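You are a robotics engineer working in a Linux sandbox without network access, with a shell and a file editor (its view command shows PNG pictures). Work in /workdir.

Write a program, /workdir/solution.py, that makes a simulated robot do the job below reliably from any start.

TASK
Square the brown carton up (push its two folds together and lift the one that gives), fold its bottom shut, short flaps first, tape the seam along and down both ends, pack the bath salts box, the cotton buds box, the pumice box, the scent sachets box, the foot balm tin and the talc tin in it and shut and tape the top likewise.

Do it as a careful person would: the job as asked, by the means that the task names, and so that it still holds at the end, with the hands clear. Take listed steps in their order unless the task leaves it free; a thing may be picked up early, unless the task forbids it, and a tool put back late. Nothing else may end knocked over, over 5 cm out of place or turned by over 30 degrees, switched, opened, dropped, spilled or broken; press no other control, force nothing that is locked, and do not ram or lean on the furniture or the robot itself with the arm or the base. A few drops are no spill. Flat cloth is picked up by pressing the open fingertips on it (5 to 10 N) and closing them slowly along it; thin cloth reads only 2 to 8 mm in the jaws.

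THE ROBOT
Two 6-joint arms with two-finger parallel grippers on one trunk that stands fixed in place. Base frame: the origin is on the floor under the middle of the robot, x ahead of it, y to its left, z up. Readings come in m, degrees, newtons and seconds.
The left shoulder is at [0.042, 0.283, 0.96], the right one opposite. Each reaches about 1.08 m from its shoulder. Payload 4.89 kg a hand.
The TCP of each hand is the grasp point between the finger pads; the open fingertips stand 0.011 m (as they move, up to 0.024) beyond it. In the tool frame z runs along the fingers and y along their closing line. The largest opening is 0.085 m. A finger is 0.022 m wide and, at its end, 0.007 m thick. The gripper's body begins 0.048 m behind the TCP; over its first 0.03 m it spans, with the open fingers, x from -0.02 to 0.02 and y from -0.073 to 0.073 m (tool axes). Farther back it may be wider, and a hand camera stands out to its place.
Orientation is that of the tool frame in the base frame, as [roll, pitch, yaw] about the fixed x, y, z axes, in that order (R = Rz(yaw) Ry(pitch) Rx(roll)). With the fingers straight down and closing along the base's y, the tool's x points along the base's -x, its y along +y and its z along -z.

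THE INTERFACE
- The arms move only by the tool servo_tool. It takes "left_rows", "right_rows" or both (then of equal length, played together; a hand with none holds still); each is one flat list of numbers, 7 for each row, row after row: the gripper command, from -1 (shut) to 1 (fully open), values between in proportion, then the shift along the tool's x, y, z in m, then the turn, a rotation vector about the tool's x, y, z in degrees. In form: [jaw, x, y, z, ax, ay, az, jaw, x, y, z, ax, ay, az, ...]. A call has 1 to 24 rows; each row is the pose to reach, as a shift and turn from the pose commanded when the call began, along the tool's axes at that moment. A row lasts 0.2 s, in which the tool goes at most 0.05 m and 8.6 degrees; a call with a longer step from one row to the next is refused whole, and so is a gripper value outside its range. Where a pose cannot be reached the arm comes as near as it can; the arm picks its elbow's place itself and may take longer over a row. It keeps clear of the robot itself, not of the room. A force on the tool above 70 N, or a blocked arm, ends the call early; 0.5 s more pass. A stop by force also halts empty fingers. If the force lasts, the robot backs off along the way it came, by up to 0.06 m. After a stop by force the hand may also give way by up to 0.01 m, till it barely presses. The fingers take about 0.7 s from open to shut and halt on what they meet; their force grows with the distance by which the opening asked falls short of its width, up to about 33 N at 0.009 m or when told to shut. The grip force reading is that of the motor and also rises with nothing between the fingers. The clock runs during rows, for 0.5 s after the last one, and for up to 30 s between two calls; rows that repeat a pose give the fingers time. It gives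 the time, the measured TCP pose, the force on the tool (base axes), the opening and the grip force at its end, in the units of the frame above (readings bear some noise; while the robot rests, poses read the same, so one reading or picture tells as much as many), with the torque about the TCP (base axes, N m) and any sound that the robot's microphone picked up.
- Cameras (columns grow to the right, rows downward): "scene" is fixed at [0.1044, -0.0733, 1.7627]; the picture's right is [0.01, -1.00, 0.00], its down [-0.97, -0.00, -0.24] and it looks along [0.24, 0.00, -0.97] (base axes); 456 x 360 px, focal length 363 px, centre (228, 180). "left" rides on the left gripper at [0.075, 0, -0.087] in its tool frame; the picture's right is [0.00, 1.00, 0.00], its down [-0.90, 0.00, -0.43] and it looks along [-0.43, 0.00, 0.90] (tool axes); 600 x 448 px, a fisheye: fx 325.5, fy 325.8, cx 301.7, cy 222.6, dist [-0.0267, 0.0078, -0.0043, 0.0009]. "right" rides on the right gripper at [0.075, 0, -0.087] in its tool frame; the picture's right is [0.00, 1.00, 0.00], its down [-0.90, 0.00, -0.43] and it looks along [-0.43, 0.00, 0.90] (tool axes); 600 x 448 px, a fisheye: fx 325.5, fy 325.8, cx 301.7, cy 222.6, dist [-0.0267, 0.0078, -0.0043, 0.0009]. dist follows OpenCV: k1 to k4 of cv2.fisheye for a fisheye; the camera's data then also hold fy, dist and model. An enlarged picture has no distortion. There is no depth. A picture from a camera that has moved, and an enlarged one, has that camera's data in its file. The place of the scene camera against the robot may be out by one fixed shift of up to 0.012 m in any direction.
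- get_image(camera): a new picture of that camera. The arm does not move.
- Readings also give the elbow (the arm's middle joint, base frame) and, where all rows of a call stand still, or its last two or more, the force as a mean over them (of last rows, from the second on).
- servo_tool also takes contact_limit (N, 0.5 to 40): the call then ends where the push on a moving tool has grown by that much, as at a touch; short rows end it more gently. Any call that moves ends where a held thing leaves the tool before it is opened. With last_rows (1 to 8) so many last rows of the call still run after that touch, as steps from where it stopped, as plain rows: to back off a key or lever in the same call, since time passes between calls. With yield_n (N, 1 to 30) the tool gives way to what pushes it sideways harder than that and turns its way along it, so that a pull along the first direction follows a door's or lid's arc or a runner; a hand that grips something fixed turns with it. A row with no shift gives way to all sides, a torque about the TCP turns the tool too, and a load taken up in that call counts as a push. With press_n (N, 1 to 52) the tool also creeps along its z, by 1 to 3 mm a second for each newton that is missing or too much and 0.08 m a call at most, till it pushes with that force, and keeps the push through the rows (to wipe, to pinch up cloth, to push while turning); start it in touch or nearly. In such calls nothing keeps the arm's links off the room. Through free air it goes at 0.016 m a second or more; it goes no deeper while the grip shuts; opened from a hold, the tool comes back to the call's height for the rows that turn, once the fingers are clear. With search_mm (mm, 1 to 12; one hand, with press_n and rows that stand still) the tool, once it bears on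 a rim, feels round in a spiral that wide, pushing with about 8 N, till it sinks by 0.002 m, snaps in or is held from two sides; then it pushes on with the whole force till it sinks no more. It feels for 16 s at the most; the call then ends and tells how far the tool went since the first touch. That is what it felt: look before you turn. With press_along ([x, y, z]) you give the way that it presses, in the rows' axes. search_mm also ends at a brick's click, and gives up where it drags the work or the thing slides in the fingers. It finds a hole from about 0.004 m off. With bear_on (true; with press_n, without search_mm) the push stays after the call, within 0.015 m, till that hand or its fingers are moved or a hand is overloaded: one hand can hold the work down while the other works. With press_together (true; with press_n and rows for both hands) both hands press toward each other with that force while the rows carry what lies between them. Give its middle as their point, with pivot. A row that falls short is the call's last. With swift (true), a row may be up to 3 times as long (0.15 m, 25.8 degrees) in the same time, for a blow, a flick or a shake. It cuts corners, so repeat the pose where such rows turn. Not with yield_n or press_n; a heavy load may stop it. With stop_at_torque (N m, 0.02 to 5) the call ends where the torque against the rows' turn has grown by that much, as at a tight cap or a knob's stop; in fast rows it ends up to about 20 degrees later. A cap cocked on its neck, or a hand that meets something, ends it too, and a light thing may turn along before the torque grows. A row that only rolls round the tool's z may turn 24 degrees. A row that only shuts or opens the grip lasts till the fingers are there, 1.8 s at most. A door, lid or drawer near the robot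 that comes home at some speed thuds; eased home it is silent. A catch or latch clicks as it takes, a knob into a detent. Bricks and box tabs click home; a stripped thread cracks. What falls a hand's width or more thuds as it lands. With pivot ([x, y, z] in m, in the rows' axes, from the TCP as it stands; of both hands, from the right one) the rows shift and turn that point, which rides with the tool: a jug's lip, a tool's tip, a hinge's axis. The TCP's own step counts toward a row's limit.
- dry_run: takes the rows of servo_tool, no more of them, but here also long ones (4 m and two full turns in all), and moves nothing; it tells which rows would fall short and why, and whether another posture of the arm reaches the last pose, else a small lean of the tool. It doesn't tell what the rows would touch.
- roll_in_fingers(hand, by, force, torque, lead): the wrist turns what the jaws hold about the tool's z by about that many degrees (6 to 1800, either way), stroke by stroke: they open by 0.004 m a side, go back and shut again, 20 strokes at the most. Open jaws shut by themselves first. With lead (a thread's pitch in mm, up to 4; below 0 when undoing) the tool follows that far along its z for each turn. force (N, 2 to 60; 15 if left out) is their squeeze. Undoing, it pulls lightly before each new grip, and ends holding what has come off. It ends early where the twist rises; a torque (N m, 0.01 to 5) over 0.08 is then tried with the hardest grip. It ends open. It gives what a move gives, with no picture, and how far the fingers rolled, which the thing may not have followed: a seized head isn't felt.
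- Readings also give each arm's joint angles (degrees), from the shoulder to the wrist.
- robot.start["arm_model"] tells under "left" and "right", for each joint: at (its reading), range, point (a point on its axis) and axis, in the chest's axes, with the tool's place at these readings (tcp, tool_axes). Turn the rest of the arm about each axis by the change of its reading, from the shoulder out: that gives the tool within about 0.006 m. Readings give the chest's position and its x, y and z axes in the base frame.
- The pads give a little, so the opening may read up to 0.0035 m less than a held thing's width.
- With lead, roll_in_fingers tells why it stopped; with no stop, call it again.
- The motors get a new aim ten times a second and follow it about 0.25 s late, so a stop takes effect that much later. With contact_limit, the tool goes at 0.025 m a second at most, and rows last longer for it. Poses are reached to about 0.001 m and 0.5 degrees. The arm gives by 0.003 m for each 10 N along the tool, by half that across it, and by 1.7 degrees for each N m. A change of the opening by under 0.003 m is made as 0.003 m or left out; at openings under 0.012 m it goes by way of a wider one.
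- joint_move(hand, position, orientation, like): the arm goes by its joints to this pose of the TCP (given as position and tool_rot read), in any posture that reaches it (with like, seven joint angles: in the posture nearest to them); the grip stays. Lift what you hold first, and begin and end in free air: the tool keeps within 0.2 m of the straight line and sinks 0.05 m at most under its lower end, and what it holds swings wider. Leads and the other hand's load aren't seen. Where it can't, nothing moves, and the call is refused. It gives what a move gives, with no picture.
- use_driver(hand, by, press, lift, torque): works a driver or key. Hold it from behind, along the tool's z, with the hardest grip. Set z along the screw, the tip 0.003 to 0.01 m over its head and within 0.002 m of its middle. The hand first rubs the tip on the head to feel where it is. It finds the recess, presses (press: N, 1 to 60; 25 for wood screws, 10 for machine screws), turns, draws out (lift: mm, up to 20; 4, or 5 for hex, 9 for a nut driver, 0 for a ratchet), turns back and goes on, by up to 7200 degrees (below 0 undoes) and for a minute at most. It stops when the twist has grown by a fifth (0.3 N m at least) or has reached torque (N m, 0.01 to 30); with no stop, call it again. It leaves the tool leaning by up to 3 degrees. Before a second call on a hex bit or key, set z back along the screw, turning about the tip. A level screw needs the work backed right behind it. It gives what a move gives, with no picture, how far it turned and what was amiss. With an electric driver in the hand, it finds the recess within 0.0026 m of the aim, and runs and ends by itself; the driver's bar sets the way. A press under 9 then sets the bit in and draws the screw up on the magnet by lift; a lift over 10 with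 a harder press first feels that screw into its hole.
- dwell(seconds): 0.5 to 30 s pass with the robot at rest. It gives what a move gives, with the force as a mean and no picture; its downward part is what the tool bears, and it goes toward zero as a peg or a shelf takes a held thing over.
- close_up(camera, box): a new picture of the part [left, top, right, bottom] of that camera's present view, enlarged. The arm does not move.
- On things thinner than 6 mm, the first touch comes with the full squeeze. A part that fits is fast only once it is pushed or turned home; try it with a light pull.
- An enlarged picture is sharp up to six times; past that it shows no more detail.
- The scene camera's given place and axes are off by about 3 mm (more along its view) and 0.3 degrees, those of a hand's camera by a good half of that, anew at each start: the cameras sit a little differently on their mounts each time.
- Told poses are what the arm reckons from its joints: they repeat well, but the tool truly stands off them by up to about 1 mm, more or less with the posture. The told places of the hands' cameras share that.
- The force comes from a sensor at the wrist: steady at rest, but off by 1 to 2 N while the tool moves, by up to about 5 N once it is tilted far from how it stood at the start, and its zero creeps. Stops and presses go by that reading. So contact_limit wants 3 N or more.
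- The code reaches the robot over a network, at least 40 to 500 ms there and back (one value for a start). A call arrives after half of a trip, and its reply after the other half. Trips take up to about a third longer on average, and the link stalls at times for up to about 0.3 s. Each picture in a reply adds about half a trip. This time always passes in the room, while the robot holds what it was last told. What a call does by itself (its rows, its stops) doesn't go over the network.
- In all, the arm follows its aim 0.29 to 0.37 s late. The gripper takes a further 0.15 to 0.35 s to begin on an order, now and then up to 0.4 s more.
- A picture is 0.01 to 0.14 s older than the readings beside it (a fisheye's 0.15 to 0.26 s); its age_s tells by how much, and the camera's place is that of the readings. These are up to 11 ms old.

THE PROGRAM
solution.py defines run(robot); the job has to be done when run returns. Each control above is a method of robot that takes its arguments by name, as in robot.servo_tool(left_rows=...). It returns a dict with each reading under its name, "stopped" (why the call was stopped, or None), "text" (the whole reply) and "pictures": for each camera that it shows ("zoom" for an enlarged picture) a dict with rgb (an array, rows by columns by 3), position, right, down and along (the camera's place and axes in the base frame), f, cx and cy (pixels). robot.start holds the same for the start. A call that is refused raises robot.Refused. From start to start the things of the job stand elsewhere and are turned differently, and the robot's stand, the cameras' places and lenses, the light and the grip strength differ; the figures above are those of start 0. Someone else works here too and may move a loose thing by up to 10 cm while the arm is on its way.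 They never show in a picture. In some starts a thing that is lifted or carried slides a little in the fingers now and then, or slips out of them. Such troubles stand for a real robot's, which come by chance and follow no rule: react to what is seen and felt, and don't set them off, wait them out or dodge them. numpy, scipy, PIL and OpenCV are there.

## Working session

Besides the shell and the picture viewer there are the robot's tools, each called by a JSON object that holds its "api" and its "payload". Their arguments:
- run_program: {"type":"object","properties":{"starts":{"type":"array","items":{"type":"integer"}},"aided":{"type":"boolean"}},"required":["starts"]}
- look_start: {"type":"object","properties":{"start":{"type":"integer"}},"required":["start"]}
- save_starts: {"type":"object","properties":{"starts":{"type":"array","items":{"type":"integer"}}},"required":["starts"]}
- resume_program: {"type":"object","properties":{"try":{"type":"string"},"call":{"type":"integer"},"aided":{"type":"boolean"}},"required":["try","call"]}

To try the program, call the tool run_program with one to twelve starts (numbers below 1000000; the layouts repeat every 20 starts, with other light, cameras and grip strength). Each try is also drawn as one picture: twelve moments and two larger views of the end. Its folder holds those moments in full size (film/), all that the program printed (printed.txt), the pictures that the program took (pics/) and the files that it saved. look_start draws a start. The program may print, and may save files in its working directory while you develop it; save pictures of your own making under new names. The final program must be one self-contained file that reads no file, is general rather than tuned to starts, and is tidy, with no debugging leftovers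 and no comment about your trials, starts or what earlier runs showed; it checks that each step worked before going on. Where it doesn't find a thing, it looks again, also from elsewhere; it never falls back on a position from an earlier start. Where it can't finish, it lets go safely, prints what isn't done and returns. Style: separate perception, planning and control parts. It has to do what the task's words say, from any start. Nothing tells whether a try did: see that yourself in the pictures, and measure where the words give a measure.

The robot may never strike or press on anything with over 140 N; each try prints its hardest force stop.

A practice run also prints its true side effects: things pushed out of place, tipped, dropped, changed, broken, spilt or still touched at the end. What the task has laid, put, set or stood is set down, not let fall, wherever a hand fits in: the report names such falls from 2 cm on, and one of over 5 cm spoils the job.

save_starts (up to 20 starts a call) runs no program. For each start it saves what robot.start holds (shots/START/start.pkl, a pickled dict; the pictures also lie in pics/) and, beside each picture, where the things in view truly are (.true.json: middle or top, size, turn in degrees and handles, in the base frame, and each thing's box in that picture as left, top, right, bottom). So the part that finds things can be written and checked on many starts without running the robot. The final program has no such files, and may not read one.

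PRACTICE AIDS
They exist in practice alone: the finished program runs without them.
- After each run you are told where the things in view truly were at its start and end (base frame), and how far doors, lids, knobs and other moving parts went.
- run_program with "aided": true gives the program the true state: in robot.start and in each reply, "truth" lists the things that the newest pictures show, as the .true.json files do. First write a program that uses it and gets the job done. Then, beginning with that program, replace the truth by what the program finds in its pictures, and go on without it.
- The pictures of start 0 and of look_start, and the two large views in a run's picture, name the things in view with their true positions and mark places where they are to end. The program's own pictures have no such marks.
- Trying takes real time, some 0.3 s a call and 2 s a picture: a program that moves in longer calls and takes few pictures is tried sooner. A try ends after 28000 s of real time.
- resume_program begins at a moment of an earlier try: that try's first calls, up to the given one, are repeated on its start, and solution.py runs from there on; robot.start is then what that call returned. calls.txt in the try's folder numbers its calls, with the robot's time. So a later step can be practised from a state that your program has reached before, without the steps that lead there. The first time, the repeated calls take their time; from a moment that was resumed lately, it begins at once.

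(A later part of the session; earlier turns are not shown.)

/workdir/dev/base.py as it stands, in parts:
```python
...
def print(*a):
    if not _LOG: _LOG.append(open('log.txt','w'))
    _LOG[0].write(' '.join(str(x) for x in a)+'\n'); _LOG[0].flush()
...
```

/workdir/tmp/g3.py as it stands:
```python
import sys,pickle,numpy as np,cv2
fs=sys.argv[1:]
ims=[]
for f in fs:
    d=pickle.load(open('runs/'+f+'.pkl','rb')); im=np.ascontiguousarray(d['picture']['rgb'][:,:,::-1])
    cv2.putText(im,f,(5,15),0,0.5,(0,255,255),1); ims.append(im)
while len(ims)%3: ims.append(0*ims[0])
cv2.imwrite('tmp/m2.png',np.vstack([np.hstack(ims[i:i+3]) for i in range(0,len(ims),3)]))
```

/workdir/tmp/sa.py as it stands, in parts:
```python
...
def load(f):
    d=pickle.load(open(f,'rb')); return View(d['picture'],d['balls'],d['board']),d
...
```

```bash
cd /workdir && ls runs/055_start63/film; ls runs/055_start63/v01[5-9]*; grep -h "leant" runs/05*/log.txt | wc -l; grep -c "leant" runs/0[45]*/log.txt | grep -v ":0"; python3 tmp/g3.py 055_start63/v0165 055_start63/v0188 055_start63/v0192 055_start63/v0003 055_start63/v0183 055_start63/v0185
```

```text
00_0s.png
01_56s.png
02_92s.png
03_163s.png
04_254s.png
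05_396s.png
06_552s.png
07_682s.png
08_769s.png
09_882s.png
10_974s.png
11_1171s.png
runs/055_start63/v0152.pkl
runs/055_start63/v0153.pkl
runs/055_start63/v0155.pkl
runs/055_start63/v0156.pkl
runs/055_start63/v0158.pkl
runs/055_start63/v0159.pkl
runs/055_start63/v0161.pkl
runs/055_start63/v0163.pkl
runs/055_start63/v0165.pkl
runs/055_start63/v0170.pkl
runs/055_start63/v0171.pkl
runs/055_start63/v0173.pkl
runs/055_start63/v0175.pkl
runs/055_start63/v0177.pkl
runs/055_start63/v0178.pkl
runs/055_start63/v0180.pkl
runs/055_start63/v0181.pkl
runs/055_start63/v0183.pkl
runs/055_start63/v0185.pkl
runs/055_start63/v0188.pkl
runs/055_start63/v0192.pkl
runs/055_start63/v0195.pkl
5
runs/043_start7/log.txt:2
runs/055_start63/log.txt:5Traceback (most recent call last):
  File "/workdir/tmp/g3.py", line 8, in <module>
    cv2.imwrite('tmp/m2.png',np.vstack([np.hstack(ims[i:i+3]) for i in range(0,len(ims),3)]))
                                        ~~~~~~~~~^^^^^^^^^^^^
    return _nx.concatenate(arrs, 1, dtype=dtype, casting=casting)
           ~~~~~~~~~~~~~~~^^^^^^^^^^^^^^^^^^^^^^^^^^^^^^^^^^^^^^^
ValueError: all the input array dimensions except for the concatenation axis must match exactly, but along dimension 0, the array at index 0 has size 360 and the array at index 1 has size 448
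```

View /workdir/tmp/m2.png

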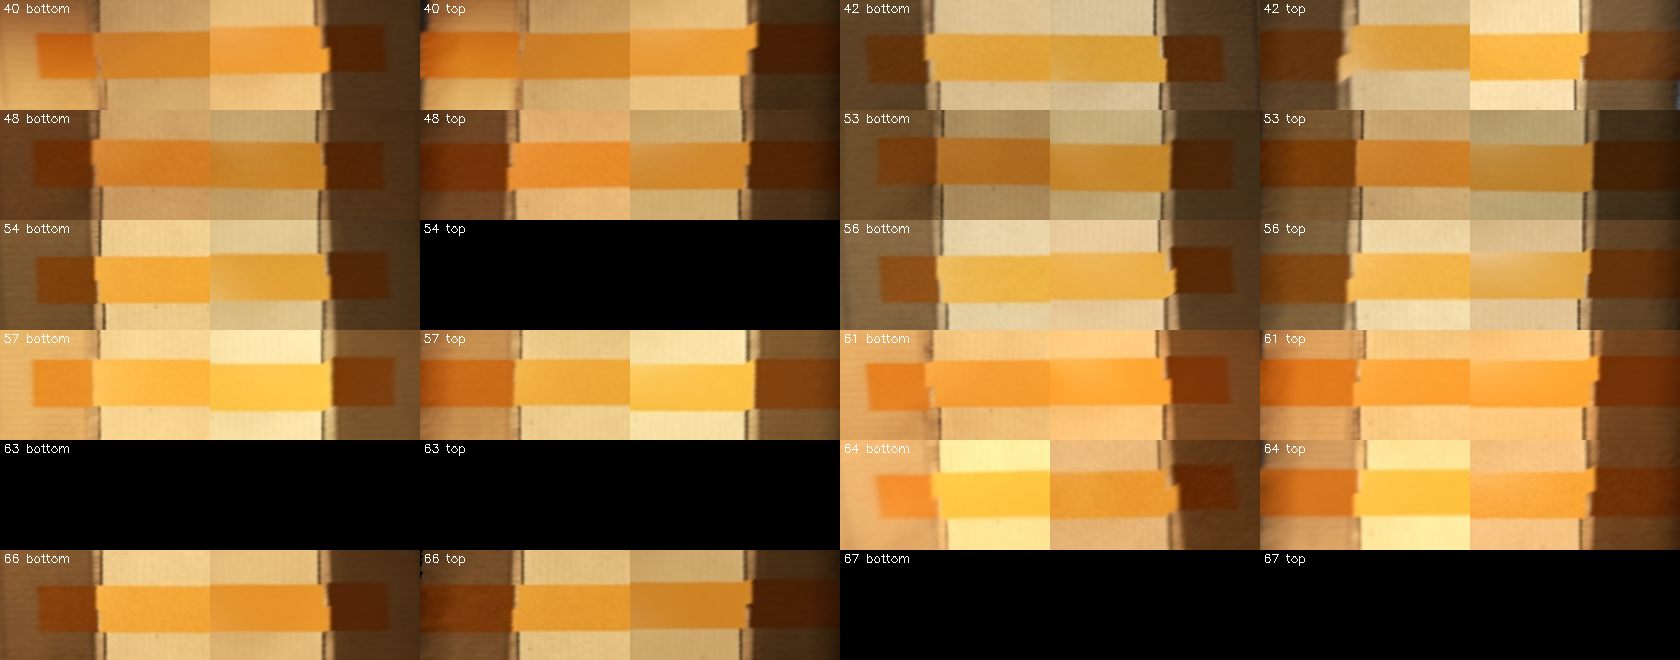

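```bash
cd /workdir && python3 tmp/g3.py 055_start63/v0165 055_start63/v0188 055_start63/v0183 055_start63/v0185 055_start63/v0155 055_start63/v0158 && python3 - <<'E'
import pickle,glob,numpy as np
exec(''.join(open(f).read() for f in sorted(glob.glob('src/s[1-8]_*.py'))))
np.set_printoptions(precision=3,suppress=True,linewidth=200)
for n in (165,188,192):
    d=pickle.load(open('runs/055_start63/v%04d.pkl'%n,'rb')); b=d['balls']; print(n,'wrist1',b[35],b[40],'wrist2',b[45],'wrist3',b[46],b[49], d['carton'][:3])
print(d['board'])
E
```

```text
165 wrist1 [0.54  0.935 0.98  0.049] [0.64  0.838 0.98  0.049] wrist2 [0.646 0.834 0.87  0.049] wrist3 [0.65  0.854 0.88  0.049] [0.634 0.775 0.88  0.049] (np.float64(0.5181938383543903), np.float64(0.24445580825781008), np.float64(-108.43675196780349))
188 wrist1 [0.537 0.936 0.979 0.049] [0.638 0.839 0.979 0.049] wrist2 [0.643 0.834 0.869 0.049] wrist3 [0.647 0.854 0.879 0.049] [0.631 0.776 0.879 0.049] (np.float64(0.516734964755056), np.float64(0.2509462064265456), np.float64(-108.03998563882813))
192 wrist1 [0.514 0.878 0.976 0.049] [0.612 0.778 0.976 0.049] wrist2 [0.617 0.773 0.866 0.049] wrist3 [0.62  0.793 0.876 0.049] [0.607 0.714 0.876 0.049] (np.float64(0.516734964755056), np.float64(0.2509462064265456), np.float64(-108.03998563882813))
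[[ 1.     0.     0.     0.456]
 [-0.     1.     0.     0.196]
 [ 0.     0.     1.     0.748]
 [ 0.     0.     0.     1.   ]]
```

View /workdir/tmp/m2.png

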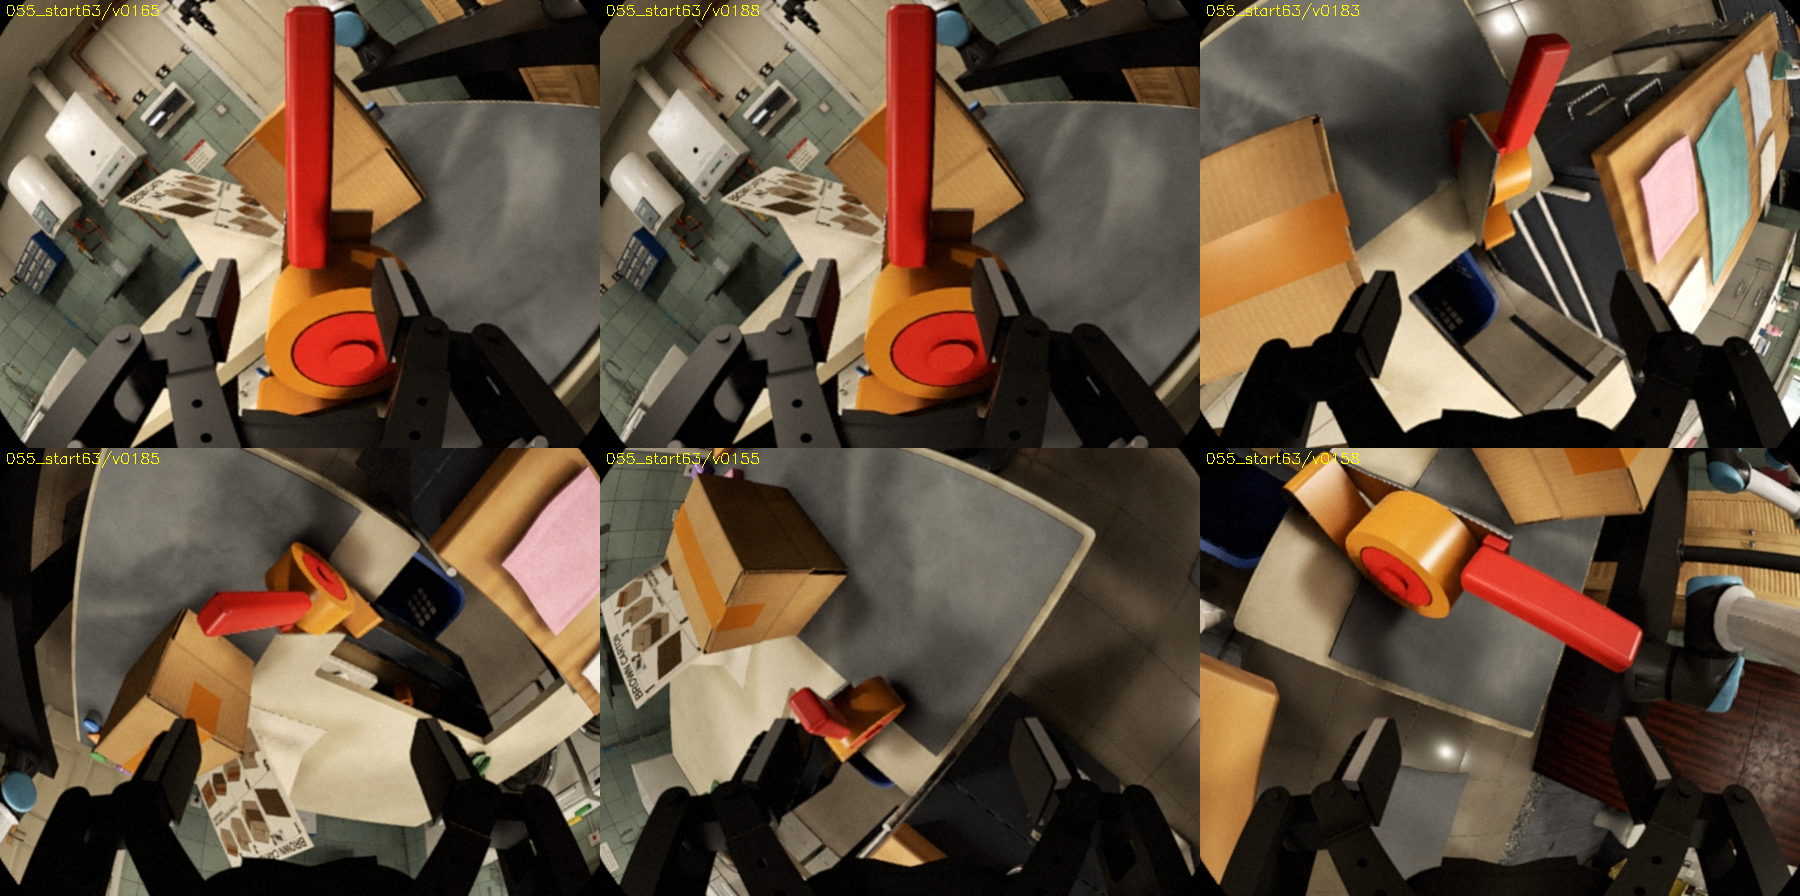

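```bash
cd /workdir && wc -l src/*.py && cat src/s1_geom.py src/s2_things.py
```

```text
    96 src/s1_geom.py
   150 src/s2_things.py
   307 src/s3_see.py
   164 src/s4_arm.py
   387 src/s5_moves.py
   275 src/s6_plan.py
   181 src/s7_rig.py
   682 src/s8_job.py
  2242 total
"""Square up a flat carton, shut and tape its bottom, pack six goods, shut and tape its top.

Parts: geometry, the things, perception, planning (arm model, hand poses, choices) and control.
Lengths are in metres, angles in degrees, forces in newtons. A pose is a 4 x 4 matrix.
"""
import re
from collections import namedtuple
from contextlib import suppress
from copy import copy
from functools import lru_cache
from itertools import groupby, product

import cv2
import numpy as np
from scipy.spatial.transform import Rotation

# ======================================================================================
# Geometry
# ======================================================================================

X, Y, Z = np.eye(3)
HANDS = ("left", "right")
OTHER = dict(zip(HANDS, HANDS[::-1]))


def unit(v):
    return v / np.linalg.norm(v, axis=-1, keepdims=True)


def sin(degrees):
    return np.sin(np.radians(degrees))


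def cos(degrees):
    return np.cos(np.radians(degrees))


def pose(position=(0, 0, 0), axes=np.eye(3)):
    result = np.zeros(np.shape(axes)[:-2] + (4, 4))
    result[..., :3, :3], result[..., :3, 3], result[..., 3, 3] = axes, position, 1
    return result


def turned(axis, degrees):
    return pose(axes=Rotation.from_rotvec(np.radians(degrees) * axis).as_matrix())


def placed(x, y, z, yaw):
    return pose((x, y, z)) @ turned(Z, yaw)


def yaw_of(frame):
    return np.degrees(np.arctan2(frame[1, 0], frame[0, 0]))


def apply(frame, points):
    return np.asarray(points) @ np.swapaxes(frame[..., :3, :3], -1, -2) + frame[..., None, :3, 3]


def difference(start, end):
    """Shift and rotation vector that lead from one pose to another, in the axes of the first."""
    step = np.linalg.inv(start) @ end
    return step[..., :3, 3], Rotation.from_matrix(step[..., :3, :3]).as_rotvec(degrees=True)


def blend(start, end, share):
    shift, spin = difference(start, end)
    return start @ pose(shift * share, Rotation.from_rotvec(spin * share, degrees=True).as_matrix())


def apart(first, second):
    """Distance and angle between two poses."""
    return tuple(np.linalg.norm(part, axis=-1) for part in difference(first, second))


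def outline(faces, count=10):
    """Points along the edges of some four-sided faces."""
    shares = np.linspace(0.02, 0.98, count)[:, None]
    return faces[:, :, None] * (1 - shares) + np.roll(faces, -1, 1)[:, :, None] * shares


def surface(faces):
    """Points all over some faces, as balls of no size."""
    edges = outline(faces, 7)
    points = np.linspace(edges[:, 0], edges[:, 2, ::-1], 5).reshape(-1, 3)
    return np.insert(points, 3, 0, -1)


def stages(*marks):
    """Rows that run evenly through marks, each given as (number of rows to get there, values...)."""
    rows = [np.array(marks[0][1:], float)]
    for count, *values in marks[1:]:
        rows += list(np.linspace(rows[-1], values, count + 1)[1:])
    return rows


# ======================================================================================
# The things
# ======================================================================================

Box = namedtuple("Box", "frame half")
Colour = namedtuple("Colour", "hue depth glossy strict", defaults=(True, 1.5))    # depth: the saturation that counts in full
BROWN, RED, DARK = Colour(36, 0.19, False, 1.0), Colour(0, 0.3, False, 2.0), Colour(None, 0, False)

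# The packing board. Its frame has x away from the robot.
TABLE_Z, BOARD_Z = 0.740, 0.748
BOARD_HALF = np.array([0.17, 0.43])

# The carton, measured between its creases. Flat, its frame has the fold that gives at +x.
HALF_LENGTH, HALF_WIDTH, HALF_HEIGHT = 0.11, 0.075, 0.051
FLAP, CARD = 0.076, 0.003
SHORT_DROP = 0.004      # the short flaps hinge this much nearer to the middle than the long ones
SPRING_BACK = 0.57      # a crease keeps this share of its greatest bend
FLAT_HALF = np.array([HALF_LENGTH + HALF_WIDTH, HALF_HEIGHT + FLAP])

# The tape gun lies on its side. Its frame has x from the handle to the head and z up.
GUN_LEVEL = 0.029       # of that frame over the board
GUN_GRIP = np.array([-0.042, -0.0165, 0.0])
GUN_ROLL = np.array([0.036, 0.011, 0.0])
GUN_HUB = GUN_ROLL + 0.026 * Z                 # the red top of the roll
GUN_RIM = np.array([0.036, 0.0645, -0.025])     # the roll's lower edge, on the side away from the roller
GUN_ROLLER, ROLLER_RADIUS = np.array([0.1412, -0.0497, 0.0]), 0.012
HANDLE, HANDLE_HALF = np.array([-0.0895, GUN_GRIP[1], 0.0]), np.array([0.063, 0.0105, 0.017])
HANDLE_WIDTH = 0.022    # as the jaws read it

# The goods, in the order of packing. Their frames lie in the middle of their bases, with x along
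# their lengths. A hand fits into the carton only along its centre line, so they go there in three stacks.
Good = namedtuple("Good", "size round colour stack")
GOODS = {
    "bath salts box": Good(np.array([0.078, 0.050, 0.036]), False, Colour(277, 0.11), 0),
    "cotton buds box": Good(np.array([0.072, 0.046, 0.032]), False, Colour(176, 0.14), 1),
    "pumice box": Good(np.array([0.070, 0.044, 0.028]), False, Colour(33, 0.22), 0),
    "scent sachets box": Good(np.array([0.064, 0.048, 0.030]), False, Colour(352, 0.09), 1),
    "foot balm tin": Good(np.array([0.050, 0.050, 0.030]), True, Colour(118, 0.15), 2),
    "talc tin": Good(np.array([0.044, 0.044, 0.038]), True, Colour(213, 0.15), 2),
}
LID = 0.009     # of a tin, only this much is coloured


class Carton(namedtuple("Carton", "x y yaw skew roll top bottom")):
    """The opened carton: its place, how far it is out of square, and how it is rolled about the seam.

    roll is 0 when upright; top and bottom tell how far the short and the long flaps are folded in.
    """

    def height(self):
        """Height of its middle over the board."""
        if self.roll % 180:
            return CARD + HALF_WIDTH * cos(self.skew)
        under = self.top if self.roll % 360 else self.bottom
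        return HALF_HEIGHT + max(CARD, FLAP * cos(under[1]) - 0.001)

    def frame(self):
        """An upright frame at its middle, with x along the seam toward the right hand's end."""
        return placed(self.x, self.y, BOARD_Z + self.height(), self.yaw)

    def mouth(self):
        """The same frame, raised to the creases of the upper long flaps."""
        return self.frame() @ pose(HALF_HEIGHT * Z)

    @classmethod
    def lying(cls, flat, roll, skew):
        """The carton on its side, opened from the frame in which it lay flat."""
        x, y, _ = apply(flat, [HALF_WIDTH * (1 - sin(skew)) * X])[0]
        return cls(x, y, yaw_of(flat) + 90 - roll, skew, roll, (0, 0), (0, 0))

    def flat(self):
        """The frame in which it would lie if it were pressed flat again."""
        return placed(self.x, self.y, BOARD_Z, self.yaw - 90 + self.roll) @ pose(HALF_WIDTH * (sin(self.skew) - 1) * X)

    def upper(self):
        return self.bottom if self.roll % 360 else self.top

    def folded(self, short, long):
        return self._replace(**{"bottom" if self.roll % 360 else "top": (short, long)})

    def faces(self):
        across = turned(Z, self.skew)[:3, 1]
        ends, sides = (HALF_LENGTH + 0.002) * X, (HALF_WIDTH + 0.002) * across
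        faces = []
        for kind, middle, half, out in ((0, ends, sides, np.cross(across, Z)), (1, sides, ends, Y)):
            height = HALF_HEIGHT + 0.002 - (0 if kind else SHORT_DROP)
            for side in (1, -1):
                bottom, top = ([side * middle + up * height, side * middle + up * (height + FLAP * cos(flaps[kind]))
                                - side * out * FLAP * sin(flaps[kind])] for up, flaps in ((-Z, self.bottom), (Z, self.top)))
                faces += [(a - half, a + half, b + half, b - half) for a, b in (bottom, top, (bottom[0], top[0]))]
        return apply(self.frame() @ turned(X, self.roll), faces)

    def box(self):
        return bounds(self.frame(), self.faces())


def bounds(frame, faces):
    """The least box along the axes of a frame that holds some faces."""
    points = apply(np.linalg.inv(frame), faces.reshape(-1, 3))
    return Box(frame @ pose((points.max(0) + points.min(0)) / 2), np.ptp(points, axis=0) / 2)


def prism(middle, half, height, sides=4):
    """The faces of an upright block, or with more sides of a drum, that stands on middle."""
    angles = (np.arange(sides) + 0.5) * 360 / sides
    ring = np.column_stack([cos(angles) * half[0], sin(angles) * half[1], 0 * angles]) / cos(180 / sides)
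    following, up = np.roll(ring, 1, 0), height * Z
    return middle + np.concatenate([np.stack([ring, following, following + up, ring + up], 1),
                                    np.stack([ring, following, 0 * ring, 0 * ring], 1) + up])


# The rigid things: the faces by which each is seen, their colour, blocks that hold all of it, and the
# poses over the board in which it can come to rest, the proper one first.
Rigid = namedtuple("Rigid", "faces colour blocks rests")
FLAT, GUN = "flat carton", "tape gun"
BOARD_FACES = prism(0 * Z, BOARD_HALF, 0.0)
FLAT_FACES = prism(0 * Z, FLAT_HALF, 3 * CARD)
HANDLE_FACES = prism(HANDLE - HANDLE_HALF[2] * Z, HANDLE_HALF, 2 * HANDLE_HALF[2])
GUN_RED_FACES = np.concatenate([HANDLE_FACES, prism(GUN_HUB, (0.037, 0.037), 0.0, 14)])
GUN_BLOCKS = [prism(np.array([x, y, -GUN_LEVEL]), half, 2 * GUN_LEVEL) for x, y, *half in
              ((-0.088, -0.0165, 0.066, 0.013), (0.033, 0.011, 0.057, 0.054), (0.122, -0.026, 0.032, 0.037))]
GUN_RESTS = [pose(height * Z) @ turned(Y, pitch) @ turned(X, roll)      # on its side; on the roll, handle up or down
             for height, pitch, roll in ((GUN_LEVEL, 0, 0), (0.087, 48.6, -90), (0.0485, -20.5, -90), (0.044, -25, -90))]


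def rigid_good(good):
    def faces(depth):
        return prism((good.size[2] - depth) * Z, good.size / 2, depth, 14 if good.round else 4)

    rests = [pose(), pose(good.size[1] / 2 * Z) @ turned(X, 90), pose(good.size[0] / 2 * Z) @ turned(Y, 90)]
    return Rigid(faces(LID if good.round else good.size[2]), good.colour, [faces(good.size[2])], rests[:3 - good.round])


RIGID = {FLAT: Rigid(FLAT_FACES, BROWN, [FLAT_FACES], [pose()]), GUN: Rigid(GUN_RED_FACES, RED, GUN_BLOCKS, GUN_RESTS),
         **{name: rigid_good(good) for name, good in GOODS.items()}}


def upright(frame):
    return frame[2, 2] > 0.9


def rigid_faces(name, frame):
    """Of a gun that stands on edge, only the handle shows from all sides."""
    return HANDLE_FACES if name == GUN and not upright(frame) else RIGID[name].faces


def rigid_boxes(name, frame):
    return [bounds(frame, apply(frame, block)) for block in RIGID[name].blocks]
```

```bash
cd /workdir && cat src/s6_plan.py
```

```text
# ======================================================================================
# Planning: choosing among options, places and routes
# ======================================================================================

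PLENTY, ENOUGH = 0.025, 0.008      # clearances


class Setback(Exception):
    """Something did not go as planned."""


class OutOfReach(Setback):
    """An arm could not take a pose."""


def samples(option):
    """The keys of each hand at up to three rows of each phase."""
    state, rows = {}, []
    for phase in option.phases:
        chosen = np.linspace(-1, len(phase) - 1, 4)[1:].round().clip(0)
        for index, row in enumerate(phase):
            state = {**state, **row}
            rows += [state] * (index in chosen)
    return {hand: [row[hand] for row in rows] for hand in option.bends}


def clearance(frames, options, boxes, own=None):
    """The least clearance of options (columns) that are carried out in some frames (rows).

    own is the box of the thing worked on, in those frames; the arms must keep off it, the hands not.
    """
    keys, load = [samples(option) for option in options], options[0].load
    room, joints, openings = np.full(len(frames) * len(options), PLENTY), {}, {}
    for hand in options[0].bends:
        tools = np.asarray(frames)[:, None, None] @ np.array([[key.tool for key in each[hand]] for each in keys])
        angles = inverse(hand, tools, np.array([[option.bends[hand]] for option in options])).reshape(len(room), -1, 6)
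        leap = np.nan_to_num(np.abs(np.diff(angles, axis=1))).max((1, 2), initial=0)
        swing = np.nan_to_num(np.abs(angles[..., 4])).min(-1)
        room = np.minimum.reduce([room, joint_room(angles).min(-1), 0.002 * (swing - LEAST_SWING), 0.002 * (140 - leap)])
        joints[hand] = angles
        openings[hand] = np.tile([[key.opening for key in each[hand]] for each in keys], (len(frames), 1))
    frames = np.repeat(frames, len(options), 0)
    for row in range(angles.shape[1]):
        alive = np.flatnonzero(room > 0)
        for part in (alive[first:first + 500] for first in range(0, len(alive), 500)):
            arms = [Arm(hand, joints[hand][part, row], openings[hand][part, row], load if hand == "left" else None) for hand in joints]
            gaps = [arms[0].gap(arms[1] if len(arms) > 1 else Arm(OTHER[hand], PARKED[None], MOST_OPEN))]
            for arm in arms:
                gaps += [arm.own_room(), level_room(arm.body), box_gap(arm.balls[:, 17:], boxes)]
                gaps += [box_gap(arm.links[:, 17:], [Box(frames[part] @ own.frame, own.half)])] if own else []
            room[part] = np.minimum.reduce([room[part]] + gaps)
    return room.reshape(-1, len(options))


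def choose(frame, options, boxes, own=None):
    """The first option with ample clearance, or else that with the most, and its clearance."""
    room = np.concatenate([clearance([frame], list(alike), boxes, own)[0] for _, alike in groupby(options, lambda o: set(o.bends))])
    best = np.argmax(np.minimum(room, 2 * ENOUGH))
    return options[best], room[best]


# A step is a list of parts, each a list of options, in a frame that lies at offset from the carton's middle.
# The arms and the carton must keep off the boxes, and the carton also out of the spaces.
Step = namedtuple("Step", "offset parts boxes spaces", defaults=([],))
MOUTH = pose(HALF_HEIGHT * Z)


def solid(offset):
    """The carton with its flaps up, in the frame of a step."""
    return Box(np.linalg.inv(offset), np.array([HALF_LENGTH, HALF_WIDTH, HALF_HEIGHT + 0.03]))


def step_room(cartons, step):
    if not cartons:
        return np.zeros(0)
    frames = np.array([carton.frame() @ step.offset for carton in cartons])
    room = np.minimum(box_gap(np.array([surface(carton.faces()) for carton in cartons]), step.boxes + step.spaces), PLENTY)
    for options in step.parts:
        alive = np.flatnonzero(room > 0)
        if len(alive):
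            room[alive] = np.minimum(room[alive], clearance(frames[alive], options, step.boxes, solid(step.offset)).max(-1))
    return room


def spots(carton, board, boxes):
    """The carton at those places on the board where it stands clear of other things."""
    found, overhang = [], 0.045 * bool(carton.roll % 180)       # lying, it has a wide foot
    for frame in around(board, np.arange(-0.09, 0.061, 0.03), np.arange(-0.12, 0.161, 0.04), range(-140, -39, 10)):
        spot = carton._replace(x=frame[0, 3], y=frame[1, 3], yaw=yaw_of(frame))
        balls = surface(spot.faces())
        foot = apply(np.linalg.inv(board), balls[balls[:, 2] < BOARD_Z + 0.01, :3])
        if (np.abs(foot[:, :2]) < BOARD_HALF + overhang).all() and box_gap(balls, boxes + TRUNK) > 0.015:
            found.append(spot)
    return found


def merit_of(room):
    return np.maximum(room, 0) + np.clip(room, 0, ENOUGH) + ENOUGH * (room > 0)


def plan_carry(start, end, steps, board, boxes, least=-np.inf):
    """Where and how to carry the carton, so that it lies as end does and the coming steps have room.

    The first step must get more clearance than least. Gives the plan's worth, the place and each hand's clasp.
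    """
    roll, styles = end.roll - start.roll, {}
    for hand in HANDS:
        options = [clasp_option({hand: style}) for style in clasp_styles(start, roll, hand)]
        styles[hand] = [option.style for option, room in zip(options, clearance([start.frame()], options, boxes)[0]) if room > 0]
    places = spots(end, board, boxes) if all(styles.values()) else []
    arrival = step_room(places, Step(pose(), [[clasp_option(style, roll) for style in each] for each in styles.values()], boxes))
    score = np.array([-np.dot(apart(start.frame(), place.frame()), (0.004, 0.00002)) for place in places])
    score, room = np.where(arrival > 0, score, -np.inf), np.where(arrival > 0, PLENTY, -PLENTY)
    for index, step in enumerate(steps):
        alive = np.flatnonzero(room > 0)
        room[alive] = np.minimum(room[alive], step_room([places[i] for i in alive], step))
        score += 0.7 ** index * merit_of(room) - np.where((room <= least) & (index == 0), np.inf, 0)
    best, walls = (-np.inf, None, None), carried(np.linalg.inv(start.frame()), surface(start.faces()))
    hopes = score + 4 * np.minimum(arrival - 1.5 * ENOUGH, 0)
    for index in np.argsort(-hopes)[:40]:
        way = np.array([carrying(start, places[index], share) for share in (0.25, 0.5, 0.75)])
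        if hopes[index] > best[0] and box_gap(carried(way, walls), boxes).min() > 0.004:
            chosen, room = plan_clasp(start, places[index], styles, boxes)
            worth = score[index] + 4 * min(room - 1.5 * ENOUGH, 0)
            if room > 0 and worth > best[0]:
                best = worth, places[index], chosen
    return best


def plan_clasp(start, end, styles, boxes):
    chosen = {}
    for hand in HANDS:
        chosen.update(choose(pose(), [carry_option(start, end, style) for style in styles[hand]], boxes)[0].style)
    return chosen, clearance([pose()], [carry_option(start, end, chosen)], boxes)[0, 0]


def plan_slide(frame, faces, options, board, boxes):
    """The shift, in a frame, that takes some faces past other things to where one of some options has room."""
    shifts, balls = grid((0.12, 0.12), 0.01).reshape(-1, 3), surface(faces)
    halfway, frames = (frame @ pose(share * shifts, np.tile(np.eye(3), (len(shifts), 1, 1))) for share in (0.5, 1))
    free = box_gap(carried(halfway, balls), boxes) >= min(box_gap(carried(frame, balls), boxes), 0)
    over = (np.abs(apply(np.linalg.inv(board) @ frames, balls[:, :3])[..., :2]) - BOARD_HALF).max((1, 2))
    room = np.minimum(clearance(frames, options, boxes).max(-1), box_gap(carried(frames, balls), boxes))
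    worth = np.minimum(room, ENOUGH + 0.004) - 0.02 * np.linalg.norm(shifts, axis=-1) - 0.2 * np.maximum(over, 0)
    return shifts[np.argmax(np.where(free, worth, -np.inf))]


def plan_gun_grip(places, boxes):
    """The gun's frame in a hand that takes it as upright as its reach to some places allows, and the clearance."""
    grips = [gun_in_hand(lean) for lean in (0, 8, 14, 17, 20)]
    rooms = [min(ENOUGH, *(choose(place, gun_options(grip, place), boxes)[1] for place in places)) for grip in grips]
    return grips[np.argmax(rooms)], max(rooms)


def plan_packing(name, good, carton, packed, boxes):
    """The options for picking a good and for placing it, with one grip, and their clearance."""
    ways, plans = list(product(range(0, 360, 20 if GOODS[name].round else 180), (0.02, 0.014, 0.009))), []
    for hand in HANDS:
        places = place_options(name, hand, packed)
        for place, place_room in zip(places, clearance([carton.frame()], places, boxes, solid(pose()))[0]):
            picks = [pick_option(hand, place.style, *way) for way in ways]
            for pick, (_, spare), room in zip(picks, ways, clearance([good], picks, boxes + [carton.box()])[0]):
                effort = span(first_joints(pick, good)[hand], first_joints(place, carton.frame())[hand]) + 3 * pick.style.tool[2, 2]
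                room = min(room, place_room, spare / 2)
                plans.append((room - 0.001 * np.nan_to_num(effort), pick, place, room))
    return max(plans, key=lambda plan: plan[0])[1:]


def first_joints(option, frame):
    return {hand: inverse(hand, frame @ key.tool, option.bends[hand]) for hand, key in option.phases[0][0].items()}


# ---- Viewpoints

CAMERA_IN_HAND = np.array([0.075, 0, -0.087])
CLEAR_SIGHT = turned(Y, -11)       # along its z the hand's camera looks past the fingers
SWEEP = np.array([0.012, 0.012, 0.010, 0.006, 0.005, 0.003])      # how far a degree of each joint moves the arm


def span(first, second):
    return np.linalg.norm((first - second) * SWEEP, axis=-1)


def viewpoint(hand, joints, target, facing, distance, used, boxes, other):
    """Joint angles near the given ones from which a hand sees a face at target, and not along used directions."""
    views = [(-back, turned(Z, heading)[:3, :3] @ side)
             for heading, lean in product(range(0, 360, 30), (15, 30, 45))
             for back in [leaning(X * cos(heading) + Y * sin(heading), lean)[0]] for side in (X, Y, -X, -Y)]
    sight, side = np.moveaxis(views, 1, 0)
    side = unit(side - sight * (side * sight).sum(-1, keepdims=True))
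    tools = pose(target - distance * sight, np.stack([side, np.cross(sight, side), sight], -1)) @ CLEAR_SIGHT.T @ pose(-CAMERA_IN_HAND)
    angles, sight = np.concatenate([inverse(hand, tools, bend) for bend in (1, -1)]), np.tile(sight, (2, 1))
    arm = Arm(hand, angles, MOST_OPEN)
    room = np.minimum.reduce([arm.own_room(), box_gap(arm.balls, boxes), arm.gap(other)])
    likeness = np.max(sight @ np.reshape(list(used) + [0 * Z], (-1, 3)).T, -1)
    cost = np.nan_to_num(span(angles, joints)) + 100 * np.maximum(PLENTY - room, 0)
    cost += 10 * np.maximum(likeness - cos(50), 0) + 10 * np.maximum(sight @ facing + cos(55), 0)
    cost += 0.05 * np.maximum(40 - np.nan_to_num(angles[:, 2]), 0)      # an arm that is almost straight is unsure
    cost[np.nan_to_num(np.abs(angles[:, 4])) < 2 * LEAST_SWING] = np.inf
    return angles[np.argmin(cost)], sight[np.argmin(cost)]


# ---- Routes

class Router:
    """Finds a free way between two postures of both arms, each given as 2 x 6 joint angles.

    With on_edge, the left hand stays near level, as the gun in it must. With a board, loads stay over it.
    """

    def __init__(self, start, goal, openings, loads, on_edge, boxes, board=None):
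        self.ends, self.boxes, self.board = np.array([start, goal]), boxes, board
        self.openings, self.loads, self.on_edge = openings, loads, on_edge
        if not np.isfinite(self.ends).all():
            raise Setback("a pose is out of the arms' reach")
        self.at_ends, self.wanted = self.gaps(self.ends), PLENTY

    def gaps(self, postures):
        arms = [Arm(hand, postures[:, i], self.openings[hand], self.loads[hand]) for i, hand in enumerate(HANDS)]
        gaps = [gap for arm in arms for gap in (arm.own_room(), box_gap(arm.balls, self.boxes), level_room(arm.balls))]
        if self.on_edge:
            gaps[0] = np.minimum(gaps[0], PLENTY + 0.3 * (cos(GUN_TIP - 3) - np.abs(arms[0].tools[:, 2, 2])))
        for i, load in enumerate(self.loads[hand] for hand in HANDS):
            if load is not None and self.board is not None:
                middle = apply(np.linalg.inv(self.board) @ arms[i].tools, load[:, :3]).mean(1)
                gaps[3 * i + 2] = np.minimum(gaps[3 * i + 2], 0.3 * (BOARD_HALF + 0.015 - np.abs(middle[:, :2])).min(-1))
        return np.column_stack(gaps + [arms[0].gap(arms[1])])

    def free(self, postures):
        """Near the ends, hardly more clearance is asked for than there is at the ends themselves."""
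        away = span(postures[:, None], self.ends)
        away = np.concatenate([np.repeat(away, 3, -1), away.max(-1, keepdims=True)], -1)
        return (self.gaps(postures) > np.minimum(self.wanted, (self.at_ends - 0.003 + 5 * self.wanted * away).min(1))).all(-1)

    @staticmethod
    def line(first, second, step=0.02):
        return np.linspace(first, second, int(span(first, second).max() / step) + 2)[1:]

    def advance(self, first, second):
        """The farthest free posture on the line toward second, and whether that is second itself."""
        line = self.line(first, second)
        count = np.argmin(np.append(self.free(line), False))
        return (second, True) if count == len(line) else (line[count - 2] if count > 1 else first, False)

    def route(self):
        """Grow a tree of ways from either end till they meet; then cut the corners."""
        random, trees = np.random.default_rng(0), [[[end]] for end in self.ends]
        spread = np.array([1, 1, 1, 2, 2, 2]) * (span(*self.ends) > 0)[:, None]
        target = self.ends[0]
        for attempt in range(1500):
            self.wanted, chains = np.interp(attempt, (100, 600), (PLENTY, ENOUGH)), []
            for tree in trees if attempt % 2 == 0 else trees[::-1]:
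                chain = min(tree, key=lambda known: span(known[-1], target).sum())
                target, met = self.advance(chain[-1], target)
                chains.append(chain + [target])
                tree.append(chains[-1])
            if met:
                first, second = chains[::1 - 2 * (attempt % 2)]
                return self.shortened(first + second[::-1], random)
            target = self.ends[0] + random.random() * (self.ends[1] - self.ends[0])
            target = np.clip(target + random.normal(size=(2, 6)) * spread * random.uniform(3, 35), JOINT_LOW, JOINT_HIGH)
        if self.board is None:
            raise Setback("there is no free way for the arms")
        return Router(*self.ends, self.openings, self.loads, self.on_edge, self.boxes).route()

    def shortened(self, corners, random):
        path = np.concatenate([corners[:1]] + [self.line(*pair) for pair in zip(corners, corners[1:])])
        for _ in range(40 * (len(corners) > 5)):
            first, last = np.sort(random.integers(-len(path) // 4, len(path) * 5 // 4, 2).clip(0, len(path) - 1))
            line = self.line(path[first], path[last])
            if len(line) < last - first and self.free(line).all():
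                path = np.concatenate([path[:first + 1], line, path[last + 1:]])
        return path
```

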